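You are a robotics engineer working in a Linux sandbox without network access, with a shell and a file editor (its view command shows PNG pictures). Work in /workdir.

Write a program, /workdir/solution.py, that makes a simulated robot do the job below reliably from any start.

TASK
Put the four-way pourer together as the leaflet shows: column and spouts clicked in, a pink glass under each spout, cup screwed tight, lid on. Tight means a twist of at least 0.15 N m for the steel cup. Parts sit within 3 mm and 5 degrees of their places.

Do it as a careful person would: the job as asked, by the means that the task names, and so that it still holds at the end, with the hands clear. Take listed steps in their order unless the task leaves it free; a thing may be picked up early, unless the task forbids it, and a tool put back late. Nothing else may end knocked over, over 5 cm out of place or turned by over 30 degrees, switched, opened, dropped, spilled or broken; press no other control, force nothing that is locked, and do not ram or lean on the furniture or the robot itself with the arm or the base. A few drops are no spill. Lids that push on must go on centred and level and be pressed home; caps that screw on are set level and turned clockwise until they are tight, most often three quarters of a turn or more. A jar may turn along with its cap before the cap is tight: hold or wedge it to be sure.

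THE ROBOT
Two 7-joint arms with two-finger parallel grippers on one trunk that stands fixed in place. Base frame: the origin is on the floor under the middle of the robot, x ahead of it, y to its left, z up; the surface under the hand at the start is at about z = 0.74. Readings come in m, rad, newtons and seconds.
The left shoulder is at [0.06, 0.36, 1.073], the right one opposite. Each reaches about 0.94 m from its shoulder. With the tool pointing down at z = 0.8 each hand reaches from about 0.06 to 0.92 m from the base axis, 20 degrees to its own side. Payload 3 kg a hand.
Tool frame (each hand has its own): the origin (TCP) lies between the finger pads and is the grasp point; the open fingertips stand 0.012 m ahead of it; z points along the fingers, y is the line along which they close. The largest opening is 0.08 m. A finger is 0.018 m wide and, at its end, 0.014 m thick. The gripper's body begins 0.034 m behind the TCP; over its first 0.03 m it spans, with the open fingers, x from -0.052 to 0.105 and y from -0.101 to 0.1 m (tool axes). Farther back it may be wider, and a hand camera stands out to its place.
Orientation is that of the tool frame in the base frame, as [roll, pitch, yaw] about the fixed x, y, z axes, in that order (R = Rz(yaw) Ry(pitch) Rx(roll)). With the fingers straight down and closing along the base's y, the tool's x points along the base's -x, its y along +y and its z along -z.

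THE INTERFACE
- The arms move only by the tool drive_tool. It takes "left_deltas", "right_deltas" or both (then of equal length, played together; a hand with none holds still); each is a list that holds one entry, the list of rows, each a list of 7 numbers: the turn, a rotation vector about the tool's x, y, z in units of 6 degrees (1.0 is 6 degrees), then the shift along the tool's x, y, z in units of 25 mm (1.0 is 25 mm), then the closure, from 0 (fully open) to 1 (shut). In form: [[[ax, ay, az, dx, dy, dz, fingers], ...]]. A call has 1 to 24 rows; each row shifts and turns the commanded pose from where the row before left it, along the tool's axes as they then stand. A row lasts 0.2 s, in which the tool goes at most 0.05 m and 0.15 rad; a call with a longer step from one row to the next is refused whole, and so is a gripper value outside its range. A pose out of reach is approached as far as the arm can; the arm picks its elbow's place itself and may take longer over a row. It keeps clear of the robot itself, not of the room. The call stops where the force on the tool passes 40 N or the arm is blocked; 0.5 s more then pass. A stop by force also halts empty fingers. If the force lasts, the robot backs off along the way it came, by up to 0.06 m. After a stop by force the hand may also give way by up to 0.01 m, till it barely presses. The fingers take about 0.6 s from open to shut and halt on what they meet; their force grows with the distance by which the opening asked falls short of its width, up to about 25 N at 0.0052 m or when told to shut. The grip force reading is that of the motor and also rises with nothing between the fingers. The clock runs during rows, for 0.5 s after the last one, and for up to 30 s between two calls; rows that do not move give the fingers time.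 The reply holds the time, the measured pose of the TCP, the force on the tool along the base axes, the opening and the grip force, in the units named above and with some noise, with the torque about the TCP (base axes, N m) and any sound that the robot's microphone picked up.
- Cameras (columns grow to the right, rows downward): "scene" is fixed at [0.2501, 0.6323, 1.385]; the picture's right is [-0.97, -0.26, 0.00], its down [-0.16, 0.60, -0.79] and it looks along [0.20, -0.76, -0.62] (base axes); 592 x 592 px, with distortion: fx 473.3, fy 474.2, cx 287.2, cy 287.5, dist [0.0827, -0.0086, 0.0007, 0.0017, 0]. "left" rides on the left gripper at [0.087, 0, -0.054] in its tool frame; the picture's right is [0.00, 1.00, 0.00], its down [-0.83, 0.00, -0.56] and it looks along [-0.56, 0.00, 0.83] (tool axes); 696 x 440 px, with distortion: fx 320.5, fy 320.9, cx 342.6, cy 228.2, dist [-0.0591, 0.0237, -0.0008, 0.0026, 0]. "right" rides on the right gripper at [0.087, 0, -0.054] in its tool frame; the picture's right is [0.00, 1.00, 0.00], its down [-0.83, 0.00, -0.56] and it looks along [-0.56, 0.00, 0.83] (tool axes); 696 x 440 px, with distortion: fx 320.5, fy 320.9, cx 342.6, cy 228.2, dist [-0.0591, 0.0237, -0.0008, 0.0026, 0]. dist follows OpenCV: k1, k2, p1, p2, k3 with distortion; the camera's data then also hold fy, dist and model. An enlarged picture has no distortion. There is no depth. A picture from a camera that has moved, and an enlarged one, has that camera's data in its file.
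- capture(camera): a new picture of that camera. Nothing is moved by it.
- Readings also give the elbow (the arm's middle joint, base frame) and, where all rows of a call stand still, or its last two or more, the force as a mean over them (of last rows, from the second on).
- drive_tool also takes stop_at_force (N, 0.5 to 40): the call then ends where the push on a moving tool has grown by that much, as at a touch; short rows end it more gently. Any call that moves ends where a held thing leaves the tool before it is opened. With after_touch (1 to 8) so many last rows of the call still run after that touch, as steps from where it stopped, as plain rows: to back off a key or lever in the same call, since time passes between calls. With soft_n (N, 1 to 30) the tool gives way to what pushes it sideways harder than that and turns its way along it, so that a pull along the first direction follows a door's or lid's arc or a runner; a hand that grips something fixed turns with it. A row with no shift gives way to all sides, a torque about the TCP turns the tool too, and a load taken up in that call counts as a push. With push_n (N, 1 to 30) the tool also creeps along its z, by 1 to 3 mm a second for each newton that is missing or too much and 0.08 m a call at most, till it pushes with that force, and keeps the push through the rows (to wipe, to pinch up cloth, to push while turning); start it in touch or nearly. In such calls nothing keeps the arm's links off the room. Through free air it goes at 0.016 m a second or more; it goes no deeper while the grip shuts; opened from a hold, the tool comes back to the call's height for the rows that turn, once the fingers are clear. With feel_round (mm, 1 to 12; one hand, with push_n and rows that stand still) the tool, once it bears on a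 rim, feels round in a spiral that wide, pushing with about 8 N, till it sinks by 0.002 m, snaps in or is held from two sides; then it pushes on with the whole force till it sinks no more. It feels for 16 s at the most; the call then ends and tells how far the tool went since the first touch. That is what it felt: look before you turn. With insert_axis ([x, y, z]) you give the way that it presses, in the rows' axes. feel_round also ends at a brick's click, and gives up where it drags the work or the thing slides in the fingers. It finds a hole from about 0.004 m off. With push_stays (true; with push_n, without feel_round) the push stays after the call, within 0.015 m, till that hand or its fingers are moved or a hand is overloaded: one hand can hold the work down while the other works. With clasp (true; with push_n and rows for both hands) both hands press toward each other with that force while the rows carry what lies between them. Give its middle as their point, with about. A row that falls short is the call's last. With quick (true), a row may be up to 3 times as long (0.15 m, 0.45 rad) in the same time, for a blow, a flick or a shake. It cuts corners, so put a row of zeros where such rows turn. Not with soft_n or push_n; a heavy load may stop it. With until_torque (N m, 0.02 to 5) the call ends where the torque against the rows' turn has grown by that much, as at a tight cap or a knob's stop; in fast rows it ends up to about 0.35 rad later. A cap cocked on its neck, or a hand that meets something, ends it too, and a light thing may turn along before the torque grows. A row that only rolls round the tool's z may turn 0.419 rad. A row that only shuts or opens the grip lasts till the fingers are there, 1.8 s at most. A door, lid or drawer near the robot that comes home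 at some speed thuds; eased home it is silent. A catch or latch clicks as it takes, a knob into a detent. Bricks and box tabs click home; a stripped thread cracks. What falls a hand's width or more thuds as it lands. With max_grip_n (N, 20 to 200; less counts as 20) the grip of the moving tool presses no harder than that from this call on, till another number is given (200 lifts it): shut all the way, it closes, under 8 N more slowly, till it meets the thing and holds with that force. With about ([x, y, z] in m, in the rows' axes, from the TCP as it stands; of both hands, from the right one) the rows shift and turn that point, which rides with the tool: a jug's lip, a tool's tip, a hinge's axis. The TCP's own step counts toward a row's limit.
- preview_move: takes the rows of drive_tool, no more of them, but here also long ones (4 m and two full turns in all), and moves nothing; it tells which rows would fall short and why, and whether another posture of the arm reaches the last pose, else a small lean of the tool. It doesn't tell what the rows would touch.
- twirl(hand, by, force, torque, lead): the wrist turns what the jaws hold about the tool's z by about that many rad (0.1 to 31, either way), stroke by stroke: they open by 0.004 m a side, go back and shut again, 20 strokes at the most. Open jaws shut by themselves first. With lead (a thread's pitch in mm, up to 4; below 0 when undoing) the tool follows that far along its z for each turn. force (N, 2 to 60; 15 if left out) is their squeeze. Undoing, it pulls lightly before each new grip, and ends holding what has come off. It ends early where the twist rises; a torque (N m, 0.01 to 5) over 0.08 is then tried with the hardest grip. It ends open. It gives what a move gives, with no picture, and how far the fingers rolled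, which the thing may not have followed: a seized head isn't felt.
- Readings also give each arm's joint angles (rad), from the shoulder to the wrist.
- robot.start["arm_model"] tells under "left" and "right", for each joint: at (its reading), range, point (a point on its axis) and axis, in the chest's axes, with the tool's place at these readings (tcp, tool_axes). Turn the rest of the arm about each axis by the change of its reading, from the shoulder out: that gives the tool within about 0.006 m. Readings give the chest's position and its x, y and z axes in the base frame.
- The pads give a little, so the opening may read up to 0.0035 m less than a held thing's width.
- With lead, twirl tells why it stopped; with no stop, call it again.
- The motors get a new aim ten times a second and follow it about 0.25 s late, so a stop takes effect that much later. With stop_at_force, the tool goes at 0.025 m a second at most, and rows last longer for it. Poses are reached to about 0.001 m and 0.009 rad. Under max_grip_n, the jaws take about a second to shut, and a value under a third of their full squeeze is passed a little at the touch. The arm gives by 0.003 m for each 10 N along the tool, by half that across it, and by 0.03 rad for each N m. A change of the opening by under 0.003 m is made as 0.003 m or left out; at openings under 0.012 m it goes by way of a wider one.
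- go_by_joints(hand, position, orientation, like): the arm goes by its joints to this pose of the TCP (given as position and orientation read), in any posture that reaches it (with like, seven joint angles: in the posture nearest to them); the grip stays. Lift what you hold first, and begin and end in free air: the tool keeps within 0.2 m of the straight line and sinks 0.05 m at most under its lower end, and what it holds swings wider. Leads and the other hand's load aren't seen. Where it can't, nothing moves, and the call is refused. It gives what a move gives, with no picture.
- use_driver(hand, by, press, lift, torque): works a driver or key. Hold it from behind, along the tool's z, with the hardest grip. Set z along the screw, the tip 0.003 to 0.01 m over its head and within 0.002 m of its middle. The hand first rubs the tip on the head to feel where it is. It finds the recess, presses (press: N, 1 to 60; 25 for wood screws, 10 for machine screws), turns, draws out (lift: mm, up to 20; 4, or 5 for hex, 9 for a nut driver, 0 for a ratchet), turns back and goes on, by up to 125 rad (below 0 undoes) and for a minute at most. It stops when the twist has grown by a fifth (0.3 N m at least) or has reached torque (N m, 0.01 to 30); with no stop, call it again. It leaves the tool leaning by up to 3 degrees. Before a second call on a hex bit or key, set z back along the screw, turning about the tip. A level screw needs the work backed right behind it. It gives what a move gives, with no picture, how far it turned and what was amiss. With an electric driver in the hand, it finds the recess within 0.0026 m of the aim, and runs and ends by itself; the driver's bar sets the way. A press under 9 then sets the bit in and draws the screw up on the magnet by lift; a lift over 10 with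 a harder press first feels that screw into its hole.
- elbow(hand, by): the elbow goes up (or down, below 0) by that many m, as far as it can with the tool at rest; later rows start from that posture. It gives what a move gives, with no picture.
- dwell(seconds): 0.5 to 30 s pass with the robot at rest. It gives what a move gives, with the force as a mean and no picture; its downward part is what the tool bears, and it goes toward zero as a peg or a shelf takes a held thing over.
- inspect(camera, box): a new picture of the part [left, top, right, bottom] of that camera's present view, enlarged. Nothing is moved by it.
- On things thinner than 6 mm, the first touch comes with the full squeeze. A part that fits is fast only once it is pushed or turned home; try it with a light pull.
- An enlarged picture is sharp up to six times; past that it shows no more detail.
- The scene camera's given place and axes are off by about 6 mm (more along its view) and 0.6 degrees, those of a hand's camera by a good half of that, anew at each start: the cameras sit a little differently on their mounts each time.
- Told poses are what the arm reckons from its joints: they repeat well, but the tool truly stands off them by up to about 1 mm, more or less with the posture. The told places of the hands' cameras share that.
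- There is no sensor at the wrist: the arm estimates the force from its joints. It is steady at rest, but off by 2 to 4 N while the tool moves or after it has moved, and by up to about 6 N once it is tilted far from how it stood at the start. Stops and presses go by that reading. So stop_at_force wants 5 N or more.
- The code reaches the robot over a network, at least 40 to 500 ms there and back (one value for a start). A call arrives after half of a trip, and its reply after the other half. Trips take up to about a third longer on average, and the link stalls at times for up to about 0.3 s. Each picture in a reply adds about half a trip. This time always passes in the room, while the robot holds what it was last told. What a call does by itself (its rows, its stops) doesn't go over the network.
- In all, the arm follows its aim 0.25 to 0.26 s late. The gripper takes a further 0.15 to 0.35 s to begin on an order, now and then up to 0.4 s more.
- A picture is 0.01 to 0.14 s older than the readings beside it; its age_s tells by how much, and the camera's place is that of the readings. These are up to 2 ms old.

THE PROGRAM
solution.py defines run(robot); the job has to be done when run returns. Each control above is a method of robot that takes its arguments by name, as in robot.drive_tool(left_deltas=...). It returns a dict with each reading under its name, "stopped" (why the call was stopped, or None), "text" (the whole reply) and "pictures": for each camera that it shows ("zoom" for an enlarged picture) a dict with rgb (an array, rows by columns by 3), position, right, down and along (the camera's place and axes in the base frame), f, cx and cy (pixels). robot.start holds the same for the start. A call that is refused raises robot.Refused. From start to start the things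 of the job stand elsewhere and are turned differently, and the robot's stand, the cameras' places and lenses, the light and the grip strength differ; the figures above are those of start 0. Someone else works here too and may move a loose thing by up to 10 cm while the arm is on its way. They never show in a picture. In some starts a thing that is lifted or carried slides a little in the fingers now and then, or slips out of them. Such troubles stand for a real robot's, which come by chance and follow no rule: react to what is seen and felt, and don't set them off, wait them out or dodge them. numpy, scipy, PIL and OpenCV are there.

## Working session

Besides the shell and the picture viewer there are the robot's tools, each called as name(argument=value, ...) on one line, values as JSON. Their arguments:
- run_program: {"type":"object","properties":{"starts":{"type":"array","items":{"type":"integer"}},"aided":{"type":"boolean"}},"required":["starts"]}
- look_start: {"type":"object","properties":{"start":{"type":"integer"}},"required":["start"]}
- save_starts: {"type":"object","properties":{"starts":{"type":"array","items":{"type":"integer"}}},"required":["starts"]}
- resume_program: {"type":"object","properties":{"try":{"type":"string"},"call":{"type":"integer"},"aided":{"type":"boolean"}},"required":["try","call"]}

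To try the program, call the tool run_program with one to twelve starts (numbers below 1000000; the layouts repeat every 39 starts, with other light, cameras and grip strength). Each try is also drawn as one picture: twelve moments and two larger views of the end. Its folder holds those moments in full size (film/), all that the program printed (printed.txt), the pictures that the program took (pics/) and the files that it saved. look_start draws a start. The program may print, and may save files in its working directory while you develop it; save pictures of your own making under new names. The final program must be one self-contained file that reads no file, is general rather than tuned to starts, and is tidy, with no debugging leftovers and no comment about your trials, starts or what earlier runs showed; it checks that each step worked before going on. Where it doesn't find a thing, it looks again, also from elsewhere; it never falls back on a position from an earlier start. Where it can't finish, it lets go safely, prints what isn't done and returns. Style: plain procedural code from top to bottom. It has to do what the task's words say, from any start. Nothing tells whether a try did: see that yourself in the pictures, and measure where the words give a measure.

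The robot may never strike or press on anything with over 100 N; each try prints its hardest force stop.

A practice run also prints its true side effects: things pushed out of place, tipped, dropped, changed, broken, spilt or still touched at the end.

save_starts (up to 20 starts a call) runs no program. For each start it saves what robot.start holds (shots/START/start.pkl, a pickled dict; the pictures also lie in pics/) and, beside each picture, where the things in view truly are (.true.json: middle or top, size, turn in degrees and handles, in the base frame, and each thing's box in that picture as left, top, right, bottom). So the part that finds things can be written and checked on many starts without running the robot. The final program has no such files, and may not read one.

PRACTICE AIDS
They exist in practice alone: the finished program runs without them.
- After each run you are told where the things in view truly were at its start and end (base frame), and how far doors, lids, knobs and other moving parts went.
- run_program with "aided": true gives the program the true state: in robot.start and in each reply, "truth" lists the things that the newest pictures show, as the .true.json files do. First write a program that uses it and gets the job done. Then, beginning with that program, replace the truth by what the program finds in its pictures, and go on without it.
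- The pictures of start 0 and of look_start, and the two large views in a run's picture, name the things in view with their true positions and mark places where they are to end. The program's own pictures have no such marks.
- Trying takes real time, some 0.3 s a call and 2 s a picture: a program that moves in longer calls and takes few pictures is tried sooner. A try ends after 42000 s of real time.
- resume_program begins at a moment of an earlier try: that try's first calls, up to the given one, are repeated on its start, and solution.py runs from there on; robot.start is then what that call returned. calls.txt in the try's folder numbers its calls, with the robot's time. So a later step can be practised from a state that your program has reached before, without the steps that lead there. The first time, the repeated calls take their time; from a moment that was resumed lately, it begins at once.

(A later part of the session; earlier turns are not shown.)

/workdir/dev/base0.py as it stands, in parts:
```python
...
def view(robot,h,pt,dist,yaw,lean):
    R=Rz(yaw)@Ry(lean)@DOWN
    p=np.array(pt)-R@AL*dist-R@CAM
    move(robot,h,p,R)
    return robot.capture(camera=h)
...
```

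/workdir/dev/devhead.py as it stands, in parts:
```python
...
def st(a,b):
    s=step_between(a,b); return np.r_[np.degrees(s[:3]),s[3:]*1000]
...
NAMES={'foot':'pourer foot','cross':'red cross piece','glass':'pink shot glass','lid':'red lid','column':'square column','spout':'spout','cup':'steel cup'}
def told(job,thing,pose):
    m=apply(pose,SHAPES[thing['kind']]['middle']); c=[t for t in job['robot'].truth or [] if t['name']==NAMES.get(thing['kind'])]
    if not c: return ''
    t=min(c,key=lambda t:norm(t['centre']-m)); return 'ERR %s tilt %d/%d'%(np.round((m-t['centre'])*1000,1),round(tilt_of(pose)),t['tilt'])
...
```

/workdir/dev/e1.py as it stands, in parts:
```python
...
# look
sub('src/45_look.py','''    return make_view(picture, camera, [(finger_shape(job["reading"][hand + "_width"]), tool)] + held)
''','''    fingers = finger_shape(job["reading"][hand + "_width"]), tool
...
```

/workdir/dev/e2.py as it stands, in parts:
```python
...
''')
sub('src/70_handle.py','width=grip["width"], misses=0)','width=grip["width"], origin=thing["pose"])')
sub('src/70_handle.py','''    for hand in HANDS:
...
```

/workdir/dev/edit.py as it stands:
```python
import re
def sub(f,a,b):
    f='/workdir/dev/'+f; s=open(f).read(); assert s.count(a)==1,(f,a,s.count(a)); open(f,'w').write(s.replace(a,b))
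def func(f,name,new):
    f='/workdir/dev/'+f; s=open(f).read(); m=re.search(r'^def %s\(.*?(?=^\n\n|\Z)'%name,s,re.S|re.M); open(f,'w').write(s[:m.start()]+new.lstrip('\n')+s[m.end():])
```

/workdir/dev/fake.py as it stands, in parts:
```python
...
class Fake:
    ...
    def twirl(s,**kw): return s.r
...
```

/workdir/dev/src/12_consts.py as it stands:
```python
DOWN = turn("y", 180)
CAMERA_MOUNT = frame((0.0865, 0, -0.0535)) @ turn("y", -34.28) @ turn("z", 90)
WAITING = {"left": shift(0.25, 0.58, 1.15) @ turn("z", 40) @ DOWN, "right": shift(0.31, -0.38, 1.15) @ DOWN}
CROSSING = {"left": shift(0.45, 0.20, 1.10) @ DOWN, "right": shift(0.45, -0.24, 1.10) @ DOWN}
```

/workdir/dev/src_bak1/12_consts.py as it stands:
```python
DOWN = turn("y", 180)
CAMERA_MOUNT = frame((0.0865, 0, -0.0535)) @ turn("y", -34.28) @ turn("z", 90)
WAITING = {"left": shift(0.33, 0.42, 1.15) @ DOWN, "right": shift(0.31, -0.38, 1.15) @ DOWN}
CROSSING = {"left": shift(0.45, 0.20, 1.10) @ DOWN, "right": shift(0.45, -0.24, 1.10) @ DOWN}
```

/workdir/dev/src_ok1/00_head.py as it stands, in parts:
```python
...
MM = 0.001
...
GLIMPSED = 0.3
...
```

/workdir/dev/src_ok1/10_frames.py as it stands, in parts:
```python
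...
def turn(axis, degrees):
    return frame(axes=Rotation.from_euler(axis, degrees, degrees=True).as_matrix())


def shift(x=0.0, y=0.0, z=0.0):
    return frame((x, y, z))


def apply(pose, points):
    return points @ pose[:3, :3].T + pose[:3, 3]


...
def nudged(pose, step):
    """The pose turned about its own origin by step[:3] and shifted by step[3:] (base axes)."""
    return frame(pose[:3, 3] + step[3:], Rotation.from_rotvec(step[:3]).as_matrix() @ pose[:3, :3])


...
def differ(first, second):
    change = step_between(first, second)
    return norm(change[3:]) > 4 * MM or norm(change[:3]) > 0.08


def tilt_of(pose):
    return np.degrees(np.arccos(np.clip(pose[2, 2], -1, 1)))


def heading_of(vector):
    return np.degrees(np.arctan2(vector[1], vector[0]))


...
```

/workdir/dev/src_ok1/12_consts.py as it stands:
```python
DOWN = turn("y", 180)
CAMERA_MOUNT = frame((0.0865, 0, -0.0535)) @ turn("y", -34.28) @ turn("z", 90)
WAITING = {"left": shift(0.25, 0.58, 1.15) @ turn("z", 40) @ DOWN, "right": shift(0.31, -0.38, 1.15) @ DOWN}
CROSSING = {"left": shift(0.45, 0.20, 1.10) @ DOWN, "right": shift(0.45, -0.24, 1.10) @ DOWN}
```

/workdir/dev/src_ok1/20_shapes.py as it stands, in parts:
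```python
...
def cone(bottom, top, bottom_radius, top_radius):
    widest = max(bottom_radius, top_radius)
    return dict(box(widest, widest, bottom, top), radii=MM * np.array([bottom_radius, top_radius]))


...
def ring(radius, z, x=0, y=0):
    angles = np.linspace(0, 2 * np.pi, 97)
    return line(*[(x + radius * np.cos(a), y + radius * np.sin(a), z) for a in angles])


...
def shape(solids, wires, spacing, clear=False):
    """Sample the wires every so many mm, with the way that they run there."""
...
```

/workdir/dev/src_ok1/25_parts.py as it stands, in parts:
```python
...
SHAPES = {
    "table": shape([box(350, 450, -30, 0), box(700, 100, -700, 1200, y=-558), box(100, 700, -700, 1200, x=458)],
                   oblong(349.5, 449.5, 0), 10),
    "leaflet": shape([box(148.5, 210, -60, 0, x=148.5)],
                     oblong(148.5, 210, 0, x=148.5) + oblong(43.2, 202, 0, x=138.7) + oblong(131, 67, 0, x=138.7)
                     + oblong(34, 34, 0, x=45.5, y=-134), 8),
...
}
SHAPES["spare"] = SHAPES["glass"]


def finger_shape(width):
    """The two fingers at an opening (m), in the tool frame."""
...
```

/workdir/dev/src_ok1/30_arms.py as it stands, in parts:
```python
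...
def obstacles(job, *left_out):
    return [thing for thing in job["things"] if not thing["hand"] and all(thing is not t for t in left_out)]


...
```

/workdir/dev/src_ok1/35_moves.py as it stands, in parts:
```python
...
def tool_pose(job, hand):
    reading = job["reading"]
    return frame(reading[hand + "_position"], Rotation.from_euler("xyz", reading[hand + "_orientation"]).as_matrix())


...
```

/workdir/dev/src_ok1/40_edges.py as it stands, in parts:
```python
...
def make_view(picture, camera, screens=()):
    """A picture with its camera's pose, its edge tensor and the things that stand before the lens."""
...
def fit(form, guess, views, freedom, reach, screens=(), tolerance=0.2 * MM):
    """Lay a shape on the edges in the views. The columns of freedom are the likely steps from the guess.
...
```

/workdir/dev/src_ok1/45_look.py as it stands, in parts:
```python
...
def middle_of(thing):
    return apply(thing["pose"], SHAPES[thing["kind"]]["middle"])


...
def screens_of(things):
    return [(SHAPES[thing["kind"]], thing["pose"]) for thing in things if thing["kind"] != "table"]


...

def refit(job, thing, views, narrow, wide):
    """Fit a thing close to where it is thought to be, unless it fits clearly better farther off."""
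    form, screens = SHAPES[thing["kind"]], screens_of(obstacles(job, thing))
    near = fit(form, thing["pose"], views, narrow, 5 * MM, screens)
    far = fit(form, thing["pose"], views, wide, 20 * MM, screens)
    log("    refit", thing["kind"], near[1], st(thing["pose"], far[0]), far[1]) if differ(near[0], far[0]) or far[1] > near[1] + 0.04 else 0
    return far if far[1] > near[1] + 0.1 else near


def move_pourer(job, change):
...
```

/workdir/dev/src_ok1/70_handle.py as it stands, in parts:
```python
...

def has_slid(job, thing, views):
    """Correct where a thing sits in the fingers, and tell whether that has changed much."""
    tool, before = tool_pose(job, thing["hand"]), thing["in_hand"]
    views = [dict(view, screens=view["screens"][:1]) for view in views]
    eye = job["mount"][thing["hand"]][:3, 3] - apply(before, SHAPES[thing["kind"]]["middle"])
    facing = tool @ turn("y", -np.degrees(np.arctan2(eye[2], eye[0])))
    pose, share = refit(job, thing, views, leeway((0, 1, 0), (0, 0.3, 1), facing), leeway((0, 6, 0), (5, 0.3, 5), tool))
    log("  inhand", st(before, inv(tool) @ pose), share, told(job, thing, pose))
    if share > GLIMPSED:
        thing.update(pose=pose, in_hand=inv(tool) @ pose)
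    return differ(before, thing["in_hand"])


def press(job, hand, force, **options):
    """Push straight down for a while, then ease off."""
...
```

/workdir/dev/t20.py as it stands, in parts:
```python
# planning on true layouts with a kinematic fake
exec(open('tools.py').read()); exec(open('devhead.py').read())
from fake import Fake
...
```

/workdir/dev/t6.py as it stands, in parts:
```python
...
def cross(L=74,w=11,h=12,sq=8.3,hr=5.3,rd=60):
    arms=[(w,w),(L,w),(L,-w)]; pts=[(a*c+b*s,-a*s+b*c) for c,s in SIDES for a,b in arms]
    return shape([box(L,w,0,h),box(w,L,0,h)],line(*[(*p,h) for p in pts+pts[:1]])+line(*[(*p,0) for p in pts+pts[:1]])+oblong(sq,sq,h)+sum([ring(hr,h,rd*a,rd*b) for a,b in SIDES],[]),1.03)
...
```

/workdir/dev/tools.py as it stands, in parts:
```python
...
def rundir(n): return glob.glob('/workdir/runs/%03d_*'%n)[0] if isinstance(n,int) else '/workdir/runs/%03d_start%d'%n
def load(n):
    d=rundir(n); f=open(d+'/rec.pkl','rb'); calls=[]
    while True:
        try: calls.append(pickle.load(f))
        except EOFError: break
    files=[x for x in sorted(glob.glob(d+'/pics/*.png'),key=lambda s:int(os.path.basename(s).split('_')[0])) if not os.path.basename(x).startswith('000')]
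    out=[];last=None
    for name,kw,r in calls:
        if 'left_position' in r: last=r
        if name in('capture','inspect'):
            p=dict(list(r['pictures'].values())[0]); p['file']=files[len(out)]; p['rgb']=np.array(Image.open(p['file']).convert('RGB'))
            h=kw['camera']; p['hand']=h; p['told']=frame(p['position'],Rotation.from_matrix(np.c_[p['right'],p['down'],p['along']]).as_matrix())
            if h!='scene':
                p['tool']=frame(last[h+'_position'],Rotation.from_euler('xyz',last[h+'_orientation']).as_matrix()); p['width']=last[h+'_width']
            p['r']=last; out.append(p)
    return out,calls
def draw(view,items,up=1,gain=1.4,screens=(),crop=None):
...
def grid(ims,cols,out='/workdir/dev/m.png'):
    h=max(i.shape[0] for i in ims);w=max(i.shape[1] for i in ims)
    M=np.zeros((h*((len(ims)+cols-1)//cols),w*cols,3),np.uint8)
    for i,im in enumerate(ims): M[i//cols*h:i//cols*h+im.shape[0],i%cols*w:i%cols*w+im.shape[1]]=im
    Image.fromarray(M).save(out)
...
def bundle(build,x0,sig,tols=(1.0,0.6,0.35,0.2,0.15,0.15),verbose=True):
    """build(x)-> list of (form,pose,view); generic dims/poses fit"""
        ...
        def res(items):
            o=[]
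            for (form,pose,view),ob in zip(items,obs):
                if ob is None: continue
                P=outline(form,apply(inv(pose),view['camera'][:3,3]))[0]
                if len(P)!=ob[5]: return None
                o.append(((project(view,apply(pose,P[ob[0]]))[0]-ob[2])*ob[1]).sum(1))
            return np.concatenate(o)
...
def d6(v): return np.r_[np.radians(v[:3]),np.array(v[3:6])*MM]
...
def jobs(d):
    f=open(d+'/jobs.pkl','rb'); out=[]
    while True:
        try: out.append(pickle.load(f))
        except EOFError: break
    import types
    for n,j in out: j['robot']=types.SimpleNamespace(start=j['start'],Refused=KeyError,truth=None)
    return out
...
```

```bash
cd /workdir/dev; export OMP_NUM_THREADS=1; python - <<'E'
import pickle,glob,numpy as np
P=np.array([pickle.load(open(f,'rb'))['pictures']['scene']['position'] for f in glob.glob('/workdir/shots/*/start.pkl')]); print(P[np.argsort(P[:,1])].round(2).tolist())
E
for s in 0 4; do ./L 021_start$s . 210 | grep -A22 'PUT lid'; done; ./L 021_start2 . 210 | grep -B12 -A3 '^.239 .* felt';  ./L 021_start2 . 210 | grep -B8 -A7 '^.390 .* felt'; ./L 021_start4 . 210 | grep -B3  'TROUBLE'
```

```text
[[0.12, -0.3, 2.12], [0.38, -0.29, 1.79], [0.32, -0.23, 1.82], [0.28, -0.1, 1.83], [-0.09, -0.03, 2.06], [0.25, 0.02, 1.82], [0.45, 0.25, 1.81], [0.43, 0.43, 1.68], [0.25, 0.5, 1.57], [0.31, 0.5, 1.51], [0.16, 0.52, 1.42], [0.03, 0.55, 1.38], [0.35, 0.55, 1.5], [0.09, 0.56, 1.4], [0.14, 0.56, 1.42], [0.08, 0.58, 1.45], [0.34, 0.58, 1.6], [0.23, 0.6, 1.43], [0.15, 0.6, 1.46], [0.16, 0.61, 1.41], [0.34, 0.62, 1.45], [0.19, 0.62, 1.47], [0.33, 0.63, 1.37], [0.34, 0.63, 1.45], [0.25, 0.63, 1.38], [0.09, 0.64, 1.38], [0.2, 0.64, 1.45], [0.42, 0.65, 1.54], [0.23, 0.66, 1.37], [0.4, 0.68, 1.52], [0.46, 0.7, 1.12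], [0.29, 0.71, 1.39], [0.45, 0.72, 1.4], [0.19, 0.73, 1.4], [0.22, 0.78, 1.15], [0.41, 0.87, 1.09], [0.21, 0.92, 1.56], [0.19, 0.93, 1.67], [0.35, 0.98, 1.86]]
[549 958] PUT lid cup tilt 0 [0.58 -0.07 0.92]
[554 964] refit lid 0.58 [-0.81 0.09 -0.01 -0.12 0.53 -0.62] 0.625
[554 964] inhand [0. 1.33 -0. 0.13 0.15 0.17] 0.58 ERR [0.4 -0.1 -1.] tilt 1/0
[554 964] seen cup [0. 0. 0. 0.12 0.25 0.73] 0.781 ERR [0.3 0.4 0.2] tilt 0/0
[556 967] > drive_tool stopped in row 6: TOUCH
[556 967] down [-0.14 -0.16 -0.09 0.12 0.2 5.63] [-1.1, -1.1, 1.5]
[557 977] > drive_tool the right went: [0.0002, 0.0001, -0.0023] | stopped in row 14: it sank and bears again, or is held from two sides
[557 977] force [-1.8, -1.0, 1.0]
[558 978] felt [-0.22 0.62 -0.47 0.06 0.16 3.43] [-1.2, -0.9, 0.5]
[559 982] force [-3.2, -0.4, 14.4]
[561 986] force [-3.8, 0.3, 21.2]
[563 990] force [-3.1, 0.1, 29.4]
[565 995] force [-2.8, 0.4, 31.0]
[566 996] pressed [1.2 -0.03 0.43 0.06 0.82 -2.96] False
[569 998] examine lid [0.58 -0.07 0.93] [0. 0. 0.58 0.12 -0.61 0.] [0.54] ERR [0.4 -1.2 -0.1] tilt 0/0
[454 866] PUT lid cup tilt 0 [0.45 -0.14 0.93]
[458 870] inhand [0. 0.91 0. -0.09 -0.35 -0.11] 0.572 ERR [-0.2 -0.7 1.4] tilt 1/0
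[458 870] seen cup [0. 0. 0. -0.29 -2.49 0.56] 0.793 ERR [-1.2 -1.1 1.8] tilt 0/0
[460 874] > drive_tool stopped in row 7: TOUCH
[460 874] down [0.02 -0.06 0. 0.34 0.39 5.17] [-2.1, -0.5, 1.7]
[461 891] > drive_tool the right went: [-0.0006, -0.0005, -0.0059]
[461 891] force [2.7, 3.7, 9.7]
[462 892] felt [0.03 0.25 3.04 -0.17 0.21 -0.63] [-0.3, 1.0, 0.8]
[463 895] force [-2.2, -0.6, 14.2]
[465 900] force [-2.9, -0.8, 21.0]
[467 904] force [-3.6, 1.7, 30.2]
[469 908] force [-2.9, -0.7, 28.9]
[470 909] pressed [0.13 0.89 1.61 0.04 0.44 -3.83] False
[473 912] examine lid [0.45 -0.15 0.93] [0. 0. 0.3 -1.11 -0.89 0.] [0.58] ERR [-1.3 -1.9 1.5] tilt 0/0
[224 422] --- cpu 33
[224 422] PUT glass foot tilt 20 [0.59 -0.14 0.75]
[229 427] refit glass 0.504 [0.26 0.01 -0. -0.18 10.72 -0.4] 0.626
[229 427] inhand [-0. -0.26 0. -9.91 -0.27 4.11] 0.626 ERR [-0.7 9. 1.1] tilt 1/0
[229 427] --- cpu 34
[229 427] PUT glass foot tilt 20 [0.59 -0.14 0.75]
[235 434] inhand [0. 0.04 0. 0.02 -0.04 0.03] 0.667 ERR [-0.4 9.9 0.9] tilt 0/0
[235 434] seen foot [0. 0. -0.08 0.37 1.18 -0.27] 0.649 ERR [0.1 0.8 0.1] tilt 0/0
[237 438] > drive_tool stopped in row 5: TOUCH
[237 438] down [-0.18 0.05 -0.16 -0.22 0.09 7.94] [-0.7, -1.0, 3.1]
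[238 444] > drive_tool the right went: [-0.0002, 0.0056, -0.0078] | stopped in row 14: it sank and bears again, or is held from two sides
[238 444] force [-0.2, -0.6, 1.6]
[239 445] felt [1.02 0.1 -0.16 -0.37 6.88 0.15] [-0.2, -1.1, 1.1]
[242 448] examine glass [0.59 -0.14 0.79] [0. 0. -0.21 0.08 -3.65 0.] [0.62] ERR [0.5 -1.8 0.1] tilt 0/0
[242 448] --- cpu 35
[242 448] PICK glass right 4.647 lean 0 tilt 0 0.044 [0.59 -0.45 0.77] to foot
[380 772] PUT spout cross tilt 10 [0.65 -0.07 0.84]
[386 779] refit spout 0.596 [0. -0.05 -0. -1.1 0.03 -0.52] 0.657
[386 779] inhand [-0. 0.8 -0. 0.11 -0.1 0.14] 0.596 ERR [1.9 0.7 0.5] tilt 1/0
[386 779] seen cross [0. 0. 0.09 -0.4 -0.17 -0.8] 0.743 ERR [0.1 0.4 -0.4] tilt 0/0
[388 783] > drive_tool stopped in row 6: TOUCH
[388 783] down [0.16 0.13 0.11 0.79 -0.01 16.57] [-0.9, -2.9, 0.4]
[389 790] > drive_tool the right went: [0.0009, 0.0003, 0.0] | stopped in row 14: it sank and bears again, or is held from two sides
[389 790] force [0.8, -2.2, 2.3]
[390 791] felt [-0.02 0.46 0.14 1.08 -0.12 2.37] [1.4, -1.7, 1.1]
[391 794] force [1.0, -1.6, 13.4]
[393 799] force [1.0, -1.0, 21.4]
[395 804] > drive_tool heard: snap
[395 804] force [0.7, -1.7, 30.2]
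[396 805] pressed [0.08 0.64 0.12 0.77 -0.36 0.98] True
[398 807] --- cpu 45
[398 807] PICK spout right 7.953 lean 10 tilt 10 0.018 [0.43 0.16 0.77] to cross
[208 353] --- cpu 30
[208 353] PICK glass right 5.538 lean 30 tilt 30 0.044 [0.31 -0.47 0.77] to foot
[212 360] examine glass [0.31 -0.47 0.77] [0. 0. 0.54 1.46 -2.62 0.] [0.07] ERR [-60. 35.5 0.9] tilt 0/1
[212 360] TROUBLE the glass isn't where it was
```

```bash
cd /workdir/dev; export OMP_NUM_THREADS=1; python - <<'E'
from edit import *
sub('src/12_consts.py','shift(0.25, 0.58, 1.15) @ turn("z", 40)','shift(0.26, 0.62, 1.0) @ turn("z", 45)')
sub('tools.py',"for name,kw,r in calls:\n","for ci,(name,kw,r) in enumerate(calls):\n")
sub('tools.py',"p['r']=last; out","p['r']=last; p['n']=ci; p['truth']=r.get('truth'); out")
E
cat >> tools.py <<'E'
def views_at(P,job,ns):
    return [dict(make_view(p,p['tool']@job['mount'][p['hand']],[(finger_shape(p['width']),p['tool'])]),tool=p['tool'],hand=p['hand'],truth=p['truth']) for p in P if p['n'] in ns]
E
python - <<'E'
exec(open('tools.py').read())
P,C=load((21,2)); J=dict(jobs(rundir((21,2))))
V=views_at(P,J[224],(228,229)); ims=[]
for n in (224,229):
    t=[t for t in J[n]['things'] if t['hand']][0]
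    ims+=[draw(v,[(SHAPES['glass'],v['tool']@t['in_hand'])]) for v in V]
grid(ims,2)
E
./L 021 'PUT|inhand' 120 | paste - - 2>/dev/null | head -0; for s in 0 2 4 5; do grep -E 'PUT|inhand' ../runs/021_start$s/log.txt | awk '/PUT/{k=$4" "$5" "$7} /inhand/{$1="";$2="";$3=""; print k,$0}'; done | sed -E 's/ +/ /g; s/\[ /[/g' | sort
```

```text
column foot 0 [-0. -0.21 -0. 0.15 -0.36 0.16] 0.586 ERR [0.2 -0.7 0.2] tilt 0/0
column foot 0 [-0. 4.52 -0. 6.79 -0.02 22.64] 0.581 ERR [-0.2 -2.1 -1.1] tilt 5/0
column foot 0 [0. -0.01 0. -0. 0. -0. ] 0.763 ERR [-0.7 -0.1 0.1] tilt 0/0
column foot 0 [0. -0.14 -0. 0. 0.17 0. ] 0.675 ERR [0.1 -0.2 0.7] tilt 0/0
column foot 0 [0. -0.15 0. 0.15 0. 0.19] 0.818 ERR [0.6 -1.2 1.4] tilt 0/0
column foot 5 [0. -4.74 0. -6.27 -0.04 -1.65] 0.694 ERR [0.4 -0.4 0.1] tilt 5/5
cross column 0 [-0. 1.03 0. 0.1 0.27 0.18] 0.551 ERR [0.6 0.1 1.1] tilt 1/0
cross column 0 [-0. 2.89 -0. -1.1 -0.28 3.34] 0.558 ERR [2.3 -0. 0. ] tilt 3/4
cross column 0 [0. -0.79 -0. -3.03 -0.56 1.52] 0.514 ERR [-1.2 0.1 -0.6] tilt 1/0
cross column 0 [0. 0.25 -0. 0.15 -0.14 0.26] 0.486 ERR [-0.8 -1.7 0.3] tilt 1/0
cup cross 0 [-0. -0.06 0. 0.05 0.42 0.06] 0.747 ERR [-0.6 -0. 0.6] tilt 0/0
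cup cross 0 [-0. 0.02 -0. 0.16 -0.12 0.17] 0.747 ERR [-0.3 -0.6 0.4] tilt 0/0
cup cross 0 [-0. 0.04 -0. -1.45 -0.33 0.92] 0.67 ERR [-0.8 0.5 -0.3] tilt 0/0
cup cross 0 [0. 0.42 0. 0.09 -0.04 0.1 ] 0.674 ERR [-0.3 -0.8 1.4] tilt 1/0
cup table 10 [-0. -0.14 -0. -0.21 0.16 -0.23] 0.519 ERR [-0.8 0.1 0.5] tilt 0/0
cup table 21 [-0. -0.15 -0. -0.09 0.06 -0.09] 0.621 ERR [-0.7 -0.3 -0.1] tilt 0/1
cup table 30 [-0. -0.46 -0. 0.88 -0.16 -1.27] 0.621 ERR [0.9 0.1 1.8] tilt 0/0
cup table 30 [0. 0.16 0. 0.04 -0.46 0.05] 0.668 ERR [-1.1 -0.3 1.3] tilt 0/0
cup table 45 [0. -2.15 0. -1.52 0.08 1.27] 0.751 ERR [0.5 0.3 0.7] tilt 2/2
glass foot 0 [-0. -0.08 0. 0.12 0.11 0.14] 0.489 ERR [-0.2 0.2 0.1] tilt 0/0
glass foot 0 [-0. 0.25 -0. 0.36 0.22 0.4 ] 0.689 ERR [-0.9 -0.8 1.5] tilt 0/0
glass foot 0 [-0. 0.28 -0. 0.09 -0.22 0.12] 0.542 ERR [-0.7 -0.6 0.1] tilt 0/1
glass foot 0 [-0. 0.36 -0. 0.32 -0.25 0.41] 0.558 ERR [1.1 -0.6 -0.4] tilt 0/0
glass foot 0 [0. -0.14 -0. -0.42 -0.57 -0.44] 0.504 ERR [-0.7 0.4 1.8] tilt 0/0
glass foot 20 [-0. -0.26 0. -9.91 -0.27 4.11] 0.626 ERR [-0.7 9. 1.1] tilt 1/0
glass foot 20 [-0. 0.03 0. -0.1 -0.25 -0.11] 0.477 ERR [1.1 -1.2 0.4] tilt 0/1
glass foot 20 [-0. 0.46 0. 0.05 -0.56 0.05] 0.511 ERR [2. 0.7 1.1] tilt 1/0
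glass foot 20 [-0. 0.47 0. 0. 0.01 0. ] 0.566 ERR [-1.1 -0. 0.2] tilt 1/1
glass foot 20 [0. -0.01 -0. -0.05 -0.03 -0.06] 0.595 ERR [-1.1 -0.1 0. ] tilt 0/0
glass foot 20 [0. -0.18 0. -0.65 -0.35 -0.67] 0.411 ERR [-0.3 0.3 1.7] tilt 0/0
glass foot 20 [0. 0.04 0. 0.02 -0.04 0.03] 0.667 ERR [-0.4 9.9 0.9] tilt 0/0
glass foot 20 [0. 0.19 0. 0.35 0.01 0.38] 0.503 ERR [-0.6 1.5 0.7] tilt 0/1
glass foot 20 [0. 0.22 0. 0.12 -0. 0.13] 0.488 ERR [-0.7 -0.6 1.1] tilt 0/1
glass foot 30 [-0. -0.17 -0. -0.23 0.01 -0.32] 0.65 ERR [-0.9 0.2 0.5] tilt 0/0
glass foot 30 [0. -0.06 -0. -0.32 -0.13 -0.42] 0.674 ERR [1.4 -0.4 1.3] tilt 0/0
glass foot 30 [0. -0.54 0. -0.75 -0.15 -0.78] 0.497 ERR [0.3 1.2 2.2] tilt 1/0
lid cup 0 [-0. 0.63 -0. 0.3 -0.07 0.44] 0.522 ERR [-0.4 -1. -0.9] tilt 1/0
lid cup 0 [-0. 0.9 -0. 0.15 -0.09 0.2 ] 0.514 ERR [-1.3 -0.4 0.6] tilt 1/0
lid cup 0 [0. 0.91 0. -0.09 -0.35 -0.11] 0.572 ERR [-0.2 -0.7 1.4] tilt 1/0
lid cup 0 [0. 1.33 -0. 0.13 0.15 0.17] 0.58 ERR [0.4 -0.1 -1. ] tilt 1/0
spout cross 10 [-0. -0.17 -0. 0.18 -0.17 0.2 ] 0.589 ERR [0.4 -0.6 0.8] tilt 0/0
spout cross 10 [-0. -0.26 -0. 0.18 -0. 0.21] 0.605 ERR [-1. -0.1 0.5] tilt 0/0
spout cross 10 [-0. 0.31 -0. 0.02 0.14 0.02] 0.614 ERR [0.1 0.3 0.9] tilt 0/0
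spout cross 10 [-0. 0.32 -0. 0.04 -0.26 0.04] 0.624 ERR [-0.6 -0.2 1.3] tilt 1/0
spout cross 10 [-0. 0.64 0. 0.07 -0.07 0.09] 0.561 ERR [0.2 0.9 -0.3] tilt 1/0
spout cross 10 [-0. 0.8 -0. 0.11 -0.1 0.14] 0.596 ERR [1.9 0.7 0.5] tilt 1/0
spout cross 10 [0. -0.23 -0. -0.43 -0.43 -0.47] 0.498 ERR [-0.8 -1.3 0.4] tilt 0/1
spout cross 10 [0. -0.29 -0. -0.64 -0.28 -0.71] 0.555 ERR [-0.4 0.9 1.5] tilt 0/1
spout cross 10 [0. -0.71 0. 1.21 -0.4 -1.69] 0.684 ERR [-0. 0.2 1.1] tilt 1/0
spout cross 10 [0. 0.16 -0. -0.01 -0.03 -0.01] 0.671 ERR [-0.5 -0.3 0.7] tilt 0/0
spout cross 10 [0. 0.2 0. -0.01 -0.09 -0.01] 0.646 ERR [-0. 0.9 1. ] tilt 0/0
spout cross 10 [0. 0.26 0. 0.08 -0. 0.09] 0.659 ERR [-0.5 0.2 0.8] tilt 1/0
spout cross 10 [0. 0.43 -0. 0.22 -0.13 0.25] 0.629 ERR [-0.3 -1. 0.1] tilt 0/0
spout cross 10 [0. 0.49 -0. 0.42 -0.19 0.56] 0.674 ERR [-0.7 0.5 -0.7] tilt 0/0
spout cross 10 [0. 0.57 -0. 0.17 -0.19 0.19] 0.536 ERR [0.2 0.2 0.5] tilt 1/0
spout cross 10 [0. 0.6 0. 0.12 -0.24 0.16] 0.628 ERR [0.7 -0.7 0.5] tilt 1/0
spout rack 30 [-0. -0.09 -0. -0.09 -0.04 -0.12] 0.616 ERR [0.7 -0.8 0.5] tilt 0/0
spout rack 30 [-0. -0.18 0. -0.18 -0.4 -0.2 ] 0.608 ERR [-1.2 0.9 0.9] tilt 0/1
spout rack 30 [-0. 0.34 0. -0.23 -0.13 -0.26] 0.533 ERR [1.5 0.4 0.8] tilt 0/0
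spout rack 30 [0. -0.15 -0. 0.55 0.03 0.63] 0.435 ERR [-0.4 -0.4 0.6] tilt 0/1
spout rack 30 [0. -0.2 0. 0.6 -0.3 0.71] 0.529 ERR [-0.4 -0.4 1.1] tilt 0/1
spout rack 45 [-0. -0.62 0. -0.44 -0.42 -0.45] 0.568 ERR [-0.4 0.2 1.3] tilt 1/1
spout rack 45 [0. -1.01 0. 1.06 -0.21 1.12] 0.585 ERR [1.4 -0.6 0.4] tilt 1/0
spout rack 45 [0. 0.08 -0. 1.21 -0.01 1.38] 0.645 ERR [0.1 -0.9 0.1] tilt 0/0
spout rack 45 [0. 0.94 0. -1.2 -0.11 0.92] 0.581 ERR [-1.2 0.2 -0.9] tilt 1/0
spout rack 60 [-0. 2.08 -0. -1.21 -0.34 2.53] 0.788 ERR [-0.7 -0.9 -0.4] tilt 2/1
spout rack 60 [-0. 2.77 -0. -0.87 -0.07 3.29] 0.791 ERR [0.1 -0.6 -0.2] tilt 3/0
spout rack 60 [0. -0.76 -0. -1.96 -0.4 2.17] 0.772 ERR [-0. -0.1 -0.5] tilt 1/1
spout rack 60 [0. 0.4 -0. 0.41 -0.12 0.6 ] 0.653 ERR [-2.1 0.7 1.8] tilt 1/0
spout rack 60 [0. 0.51 -0. 0.32 -0.12 0.45] 0.602 ERR [-1.5 0.9 1.7] tilt 1/1
spout rack 60 [0. 1.58 -0. -1.24 -0.24 2.89] 0.812 ERR [0.9 -0.2 -1.1] tilt 2/1
spout rack 61 [-0. 0.12 0. 0.25 0.34 0.35] 0.766 ERR [-0.3 0.5 0.5] tilt 0/1
spout table 0 [-0. 0.28 0. 0.06 0. 0.08] 0.619 ERR [-0.5 0.1 0.8] tilt 91/91
spout table 0 [-0. 0.32 0. -0.14 -0.13 -0.19] 0.651 ERR [-1.2 0.7 1. ] tilt 91/91
spout table 1 [-0. -0.12 -0. -0. -0.01 -0.01] 0.519 ERR [0.4 0.6 1.2] tilt 91/91
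spout table 1 [-0. 1.94 -0. -0.23 0.07 -0.29] 0.663 ERR [0.5 -0.6 -0.1] tilt 93/93
spout table 14 [0. 0.34 -0. 0.08 -0.26 0.14] 0.628 ERR [0.4 0.2 1.2] tilt 91/91
spout table 16 [-0. 0.12 0. 0.14 -0.05 0.21] 0.522 ERR [-0.6 -0.1 0. ] tilt 91/91
```

View /workdir/dev/m.png

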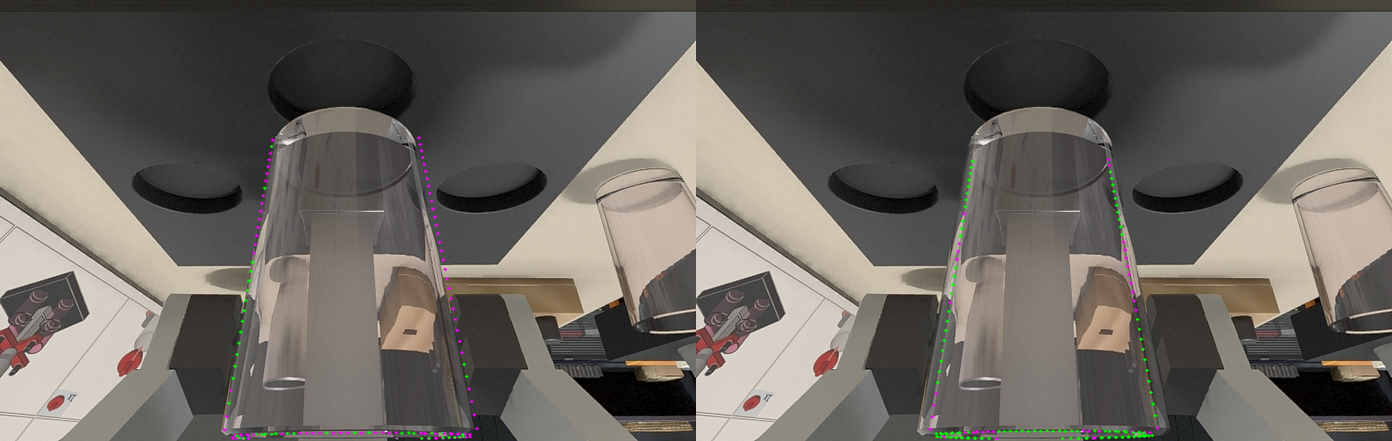

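```bash
cd /workdir; grep -E 'PICK cup' runs/021_start4/log.txt | cut -c1-60; cat > solution.py <<'E'
import numpy as np
def run(robot):
    r=robot.start; h='left' if r['left_position'][1]<.3 else 'right'
    def show(r): print([(t['name'][:6],t['centre'],t['yaw']) for t in r.get('truth',[]) if t['name'] in('pourer foot','steel cup','red cross piece')],r[h+'_position'],r[h+'_width'],r.get('fingers rolled'),r.get('heard'),r['stopped'])
    show(r)
    r=robot.twirl(hand=h,by=-31,force=15,torque=.5,lead=-1.25); show(r)
    if not r['stopped']: r=robot.twirl(hand=h,by=-10,force=15,lead=-1.25); show(r)
    for t in (.22,.22,.3,.4,.55,.8):
        r=robot.twirl(hand=h,by=20 if t<.25 else 1.5,force=15,torque=t,lead=1.25); print(t); show(r)
E
```

```text
[150 255] PICK cup right 4.743 lean 30 tilt 43 0.056 [ 0.62 
[321 530] PICK cup left 3.368 lean 0 tilt 0 0.056 [0.54 0.01
[326 535] PICK cup left 3.38 lean 0 tilt 0 0.056 [0.54 0.01 
```

resume_program(try="021_start4", call=346, aided=true)

```text
start 4: the program ran to its end; ended at 969 s after 8 calls; force stops 0; side effects: none; picture: runs/022_start4/film.png
truly, at the start (base frame, m): pourer foot middle [0.45, -0.146, 0.761], turned 152.0 degrees; red cross piece middle [0.643, 0.095, 0.746], turned -96.0 degrees; pink shot glass middle [0.371, -0.366, 0.772], turned 166.0 degrees; pink shot glass middle [0.313, -0.471, 0.772], turned 81.0 degrees; pink shot glass middle [0.551, -0.453, 0.772], turned 179.0 degrees; pink shot glass middle [0.504, -0.355, 0.772], turned -51.0 degrees; red lid middle [0.711, -0.319, 0.754], turned 2.0 degrees; square column middle [0.443, 0.136, 0.801], turned -90.0 degrees; spout middle [0.311, 0.019, 0.749], turned -147.0 degrees; spout middle [0.53, 0.21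, 0.749], turned -123.0 degrees; spout middle [0.376, 0.008, 0.749], turned 85.0 degrees; spout middle [0.614, -0.06, 0.749], turned 47.0 degrees; steel cup middle [0.618, -0.29, 0.768], turned -87.0 degrees; pourer leaflet middle [0.857, 0.007, 0.873], turned -94.0 degrees
truly, at the end (base frame, m): pourer foot middle [0.449, -0.146, 0.761], turned 152.0 degrees; red cross piece middle [0.45, -0.146, 0.856], turned -117.0 degrees; pink shot glass middle [0.421, -0.199, 0.786], turned 48.0 degrees; pink shot glass middle [0.478, -0.093, 0.786], turned 97.0 degrees; pink shot glass middle [0.396, -0.118, 0.786], turned 39.0 degrees; pink shot glass middle [0.503, -0.174, 0.786], turned -55.0 degrees; red lid middle [0.711, -0.319, 0.754], turned 2.0 degrees; square column middle [0.449, -0.146, 0.818], turned -117.0 degrees; spout middle [0.378, 0.159, 0.765], turned -77.0 degrees; spout middle [0.379, 0.113, 0.765], turned -58.0 degrees; spout middle [0.379, 0.067, 0.765], turned -14.0 degrees; spout middle [0.377, 0.205, 0.765], turned 54.0 degrees; steel cup middle [0.449, -0.146, 0.897], turned -85.0 degrees; shot glass middle [0.803, -0.304, 0.772], turned 90.0 degrees; pourer leaflet middle [0.857, 0.007, 0.873], turned -94.0 degrees; shot glass middle [0.803, -0.366, 0.772], turned 127.0 degrees
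[('pourer', [0.45, -0.146, 0.761], 152.0), ('red cr', [0.45, -0.146, 0.856], -117.0), ('steel ', [0.45, -0.146, 0.897], -80.0)] [0.4494, -0.1458, 0.9244] 0.0692 7.243 None the twist at the wrist rose to the torque asked for
[('pourer', [0.45, -0.146, 0.761], 152.0), ('red cr', [0.45, -0.146, 0.856], -117.0), ('steel ', [0.45, -0.146, 0.9], 60.0)] [0.4498, -0.1448, 0.9269] 0.0692 -15.01 None None
[('pourer', [0.45, -0.146, 0.761], 152.0), ('red cr', [0.45, -0.146, 0.856], -117.0), ('steel ', [0.45, -0.146, 0.902], -87.0)] [0.4496, -0.1451, 0.9285] 0.0692 -10.001 None None
0.22
[('pourer', [0.45, -0.146, 0.761], 152.0), ('red cr', [0.45, -0.146, 0.856], -117.0), ('steel ', [0.45, -0.146, 0.898], -78.0)] [0.4494, -0.1463, 0.9289] 0.069 18.675 None None
0.22
[('pourer', [0.45, -0.146, 0.761], 152.0), ('red cr', [0.45, -0.146, 0.856], -117.0), ('steel ', [0.45, -0.146, 0.897], -78.0)] [0.4496, -0.1458, 0.9278] 0.069 5.428 None the twist at the wrist rose to the torque asked for
0.3
[('pourer', [0.45, -0.146, 0.761], 152.0), ('red cr', [0.45, -0.146, 0.856], -117.0), ('steel ', [0.45, -0.146, 0.897], -81.0)] [0.4497, -0.1459, 0.9278] 0.069 0.035 None the twist at the wrist rose to the torque asked for
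0.4
[('pourer', [0.45, -0.146, 0.761], 152.0), ('red cr', [0.45, -0.146, 0.856], -117.0), ('steel ', [0.45, -0.146, 0.897], -83.0)] [0.4499, -0.146, 0.9279] 0.0683 0.017 None the twist at the wrist rose to the torque asked for
0.55
[('pourer', [0.45, -0.146, 0.761], 152.0), ('red cr', [0.45, -0.146, 0.856], -117.0), ('steel ', [0.45, -0.146, 0.897], -84.0)] [0.4501, -0.1462, 0.9281] 0.0693 0.017 None the twist at the wrist rose to the torque asked for
0.8
[('pourer', [0.449, -0.146, 0.761], 152.0), ('red cr', [0.45, -0.146, 0.856], -117.0), ('steel ', [0.449, -0.146, 0.897], -85.0)] [0.4494, -0.1452, 0.9287] 0.0688 1.501 None None
```

```bash
cd /workdir/dev; export OMP_NUM_THREADS=1; cat > e3.py <<'E'
from edit import *
sub('src/25_parts.py','''SHAPES["spare"] = SHAPES["glass"]
''','''SHAPES["spare"] = SHAPES["glass"]
HELD_SHAPES = dict(SHAPES, glass=shape(SHAPES["glass"]["solids"], ring(22.7, 64) + ring(19.2, 0), 2))
''')
func('src/40_edges.py','leeway','''
def leeway(turns, shifts, pose=np.eye(4), lever=np.zeros(3)):
    """Likely steps for fit(): turns (degrees) and shifts (mm) along the axes of a pose.

    The lever runs from the pivot of the turns to the shape's origin.
    """
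    sizes = np.r_[np.radians(turns), MM * np.array(shifts)]
    steps = np.kron(np.eye(2), pose[:3, :3])
    steps[3:, :3] = np.cross(pose[:3, :3].T, lever).T
    return (steps * sizes)[:, sizes > 0]
''')
func('src/45_look.py','refit','''
def refit(job, thing, views, narrow, wide):
    """Fit a thing close to where it is thought to be, unless it fits clearly better farther off."""
    form, screens = (HELD_SHAPES if thing["hand"] else SHAPES)[thing["kind"]], screens_of(obstacles(job, thing))
    near = fit(form, thing["pose"], views, narrow, 5 * MM, screens)
    far = max((fit(form, thing["pose"], views, wide, reach * MM, screens) for reach in (14, 32)), key=lambda found: found[1])
    log("    refit", thing["kind"], near[1], st(thing["pose"], far[0]), far[1]) if differ(near[0], far[0]) or far[1] > near[1] + 0.04 else 0
    return far if far[1] > near[1] + 0.1 else near
''')
func('src/70_handle.py','has_slid','''
def has_slid(job, thing, views):
    """Correct where a thing sits in the fingers, and tell whether that has changed much."""
    tool, before = tool_pose(job, thing["hand"]), thing["in_hand"]
    views = [dict(view, screens=view["screens"][:1]) for view in views]
    eye = job["mount"][thing["hand"]][:3, 3] - apply(before, SHAPES[thing["kind"]]["middle"])
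    facing, lever = tool @ turn("y", -np.degrees(np.arctan2(eye[2], eye[0]))), tool[:3, :3] @ before[:3, 3]
    pose, share = refit(job, thing, views, leeway((0.3, 1, 0), (0, 0.3, 1), facing, lever),
                        leeway((0.3, 3, 0), (2, 0.3, 10), turn("z", heading_of(tool[:, 1]) - 90), lever))
    log("  inhand", st(before, inv(tool) @ pose), share, told(job, thing, pose))
    if share > GLIMPSED:
        thing.update(pose=pose, in_hand=inv(tool) @ pose)
    return differ(before, thing["in_hand"])
''')
E
python e3.py; cat > t27.py <<'E'
# replay of in-hand fits, with made-up slides
exec(open('tools.py').read()); exec(open('devhead.py').read())
import types
log=lambda *a:None
rng=np.random.default_rng(0); res={}
for run in eval(sys.argv[1]):
    P,C=load(run); J=jobs(rundir(run))
    for (n,job),(n2,_) in zip(J,J[1:]+[(9999,0)]):
        held=[t for t in job['things'] if t['hand']]
        ns=[p['n'] for p in P if n<p['n']<=n2][:2]
        if not held or len(ns)<2 or ns[1]!=ns[0]+1 or (len(sys.argv)>2 and held[0]['kind'] not in sys.argv[2]): continue
        t=held[0]; V=views_at(P,job,ns); job['reading']=[p for p in P if p['n']==ns[0]][0]['r']; tool=V[0]['tool']; ih=t['in_hand']
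        tr=min([x for x in V[0]['truth'] if x['name']==NAMES[t['kind']]],key=lambda x:norm(x['centre']-tool[:3,3]))
        row=[]
        for slide in (0,rng.uniform(4,9),rng.uniform(9,18)):
            t['pose']=shift(z=slide*MM)@tool@turn('y',rng.normal()*2*(slide>0))@ih; t['in_hand']=inv(tool)@t['pose']
            has_slid(job,t,V) and has_slid(job,t,V)
            e=(middle_of(t)-tr['centre'])*1000; row+=[norm(e[:2]),e[2],tilt_of(t['pose'])-tr['tilt']]
        res.setdefault(t['kind'],[]).append(row)
        if np.abs(row).max()>3: print(run,n,t['kind'],np.array(row).round(1))
for k,r in res.items(): print(k,len(r),np.sqrt(np.mean(np.square(r),axis=0)).round(1))
E
python t27.py "[(21,0),(21,2)]" > /tmp/a & python t27.py "[(21,4),(21,5)]"; wait; cat /tmp/a
```

```text
(21, 4) 199 glass [ 1.2  2.2  1.5  0.3 10.7  2.3  0.8 11.3  0.6]
(21, 4) 291 glass [1.6 2.7 2.5 1.3 2.9 3.1 0.5 3.3 4.3]
(21, 5) 390 glass [ 0.7  2.1  1.1  2.  11.2  1.3  2.  11.2  1.4]
column 2 [0.4 0.5 0.3 0.6 0.5 0.1 0.6 0.5 0.1]
spout 19 [1.1 1.3 0.6 1.1 1.2 0.6 1.1 1.2 0.7]
cup 4 [0.8 0.9 0.3 0.8 0.8 0.5 0.9 1.  0.7]
glass 8 [1.1 1.8 1.2 1.7 5.7 1.6 1.8 5.8 1.7]
cross 2 [0.9 0.9 1.  0.8 0.6 0.7 1.  0.5 0.4]
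lid 2 [0.8 1.4 0.1 0.7 1.1 0.4 0.7 1.1 0.4]
(21, 0) 79 column [ 0.9  1.   0.5  0.9  1.   0.5  1.2 33.1  1. ]
(21, 0) 109 spout [ 0.6  0.4  0.3  0.7  0.1  0.2  0.7 17.4  0.1]
(21, 0) 288 glass [ 1.4  0.5 -0.   0.7  9.2 -0.3  2.1 11.   0.3]
(21, 0) 308 glass [ 2.2  0.9  0.4  0.9 10.4  0.1  0.8 10.1  2. ]
(21, 0) 327 glass [ 0.1  0.9  2.2  0.3  8.6  0.9  3.4 10.8  2.2]
(21, 2) 166 spout [ 1.   0.5  0.2  0.8  0.4  0.1  1.  18.2  5.9]
(21, 2) 224 glass [ 0.4  2.4  3.   1.   9.9  2.8  1.7 10.5  2.8]
(21, 2) 229 glass [9.8 0.9 0.3 9.4 3.2 0.  9.2 3.4 0.2]
(21, 2) 292 glass [0.2 1.4 2.5 0.5 1.5 3.3 0.7 2.  2.4]
(21, 2) 380 spout [ 2.1  0.6  0.5  1.2  0.1  0.4  2.4 14.7  0.8]
column 4 [ 0.9  0.9  0.3  0.9  0.8  0.3  0.9 16.6  0.5]
spout 19 [1.  0.8 0.5 1.  0.7 0.6 1.1 6.7 1.5]
cup 5 [0.6 0.5 0.4 0.8 0.7 0.4 0.5 0.5 0.4]
glass 9 [3.5 1.3 1.6 3.3 6.5 1.7 3.5 7.2 1.7]
cross 2 [1.5 0.2 0.9 1.6 0.1 0.8 1.5 0.1 0.8]
lid 2 [0.9 0.4 0.3 0.6 1.  0.6 0.6 1.  0.6]
```

```bash
cd /workdir/dev; export OMP_NUM_THREADS=1; cat > t28.py <<'E'
exec(open('tools.py').read())
ims=[]
F=shape(SHAPES["glass"]["solids"], ring(22.7, 64) + ring(19.2, 0)+ring(19.75,10), 2)
for run,ns in (((21,0),(288,308,327)),((21,2),(224,292)),((21,4),(199,))):
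    P,C=load(run); J=dict(jobs(rundir(run)))
    for n in ns:
        v=views_at(P,J[n],[p['n'] for p in P if p['n']>n][1:2])[0]; t=[t for t in J[n]['things'] if t['hand']][0]
        ims.append(cv2.resize(draw(v,[(F,v['tool']@t['in_hand'])]),None,fx=.75,fy=.75,interpolation=cv2.INTER_AREA))
grid(ims,3)
E
python t28.py
```

```text
(no output)
```

View /workdir/dev/m.png

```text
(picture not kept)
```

```bash
cd /workdir/dev; export OMP_NUM_THREADS=1; cat > t28.py <<'E'
exec(open('tools.py').read())
D=[]
for run,ns in (((21,0),(288,308,327)),((21,2),(224,292)),((21,4),(199,291)),((21,5),(390,))):
    P,C=load(run); J=dict(jobs(rundir(run)))
    for n in ns:
        v=views_at(P,J[n],[p['n'] for p in P if p['n']>n][1:2])[0]; t=[t for t in J[n]['things'] if t['hand']][0]; D.append((v,t['in_hand']))
def build(x):
    F=shape([cone(0,64,x[0],x[1])], ring(x[1],64)+ring(x[2],0)+ring(x[0]+(x[1]-x[0])*x[3]/64,x[3]),2)
    return [(F,v['tool']@nudged(np.eye(4),d6(x[4+6*i:10+6*i]))@ih,v) for i,(v,ih) in enumerate(D)]
x,e=bundle(build,[18.2,22.7,18,10]+[0]*6*len(D),[1,.5,1,1]+[.5,.3,.01,.5,.5,.5]*len(D)); print(x[:4],e[:4]); print(x[4:].reshape(-1,6))
E
python t28.py
```

```text
share 0.65 rms 0.44
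[18.57 22.81 18.    9.56] [0.05 0.04 1.   0.1 ]
[[-0.6   0.39  0.    0.34 -0.07  0.31]
 [ 0.22  0.63 -0.   -0.29 -0.32  0.14]
 [-0.    0.52  0.    0.04 -0.04 -0.06]
 [-0.2   0.27  0.   -0.23 -0.45  0.4 ]
 [ 0.61  0.15 -0.   -0.13 -0.01 -0.05]
 [-0.33  0.18  0.    0.14 -0.48 -0.22]
 [-0.18 -0.29  0.    0.48 -0.33 -0.51]
 [ 0.43  0.38 -0.   -0.16 -0.08  0.2 ]]
```

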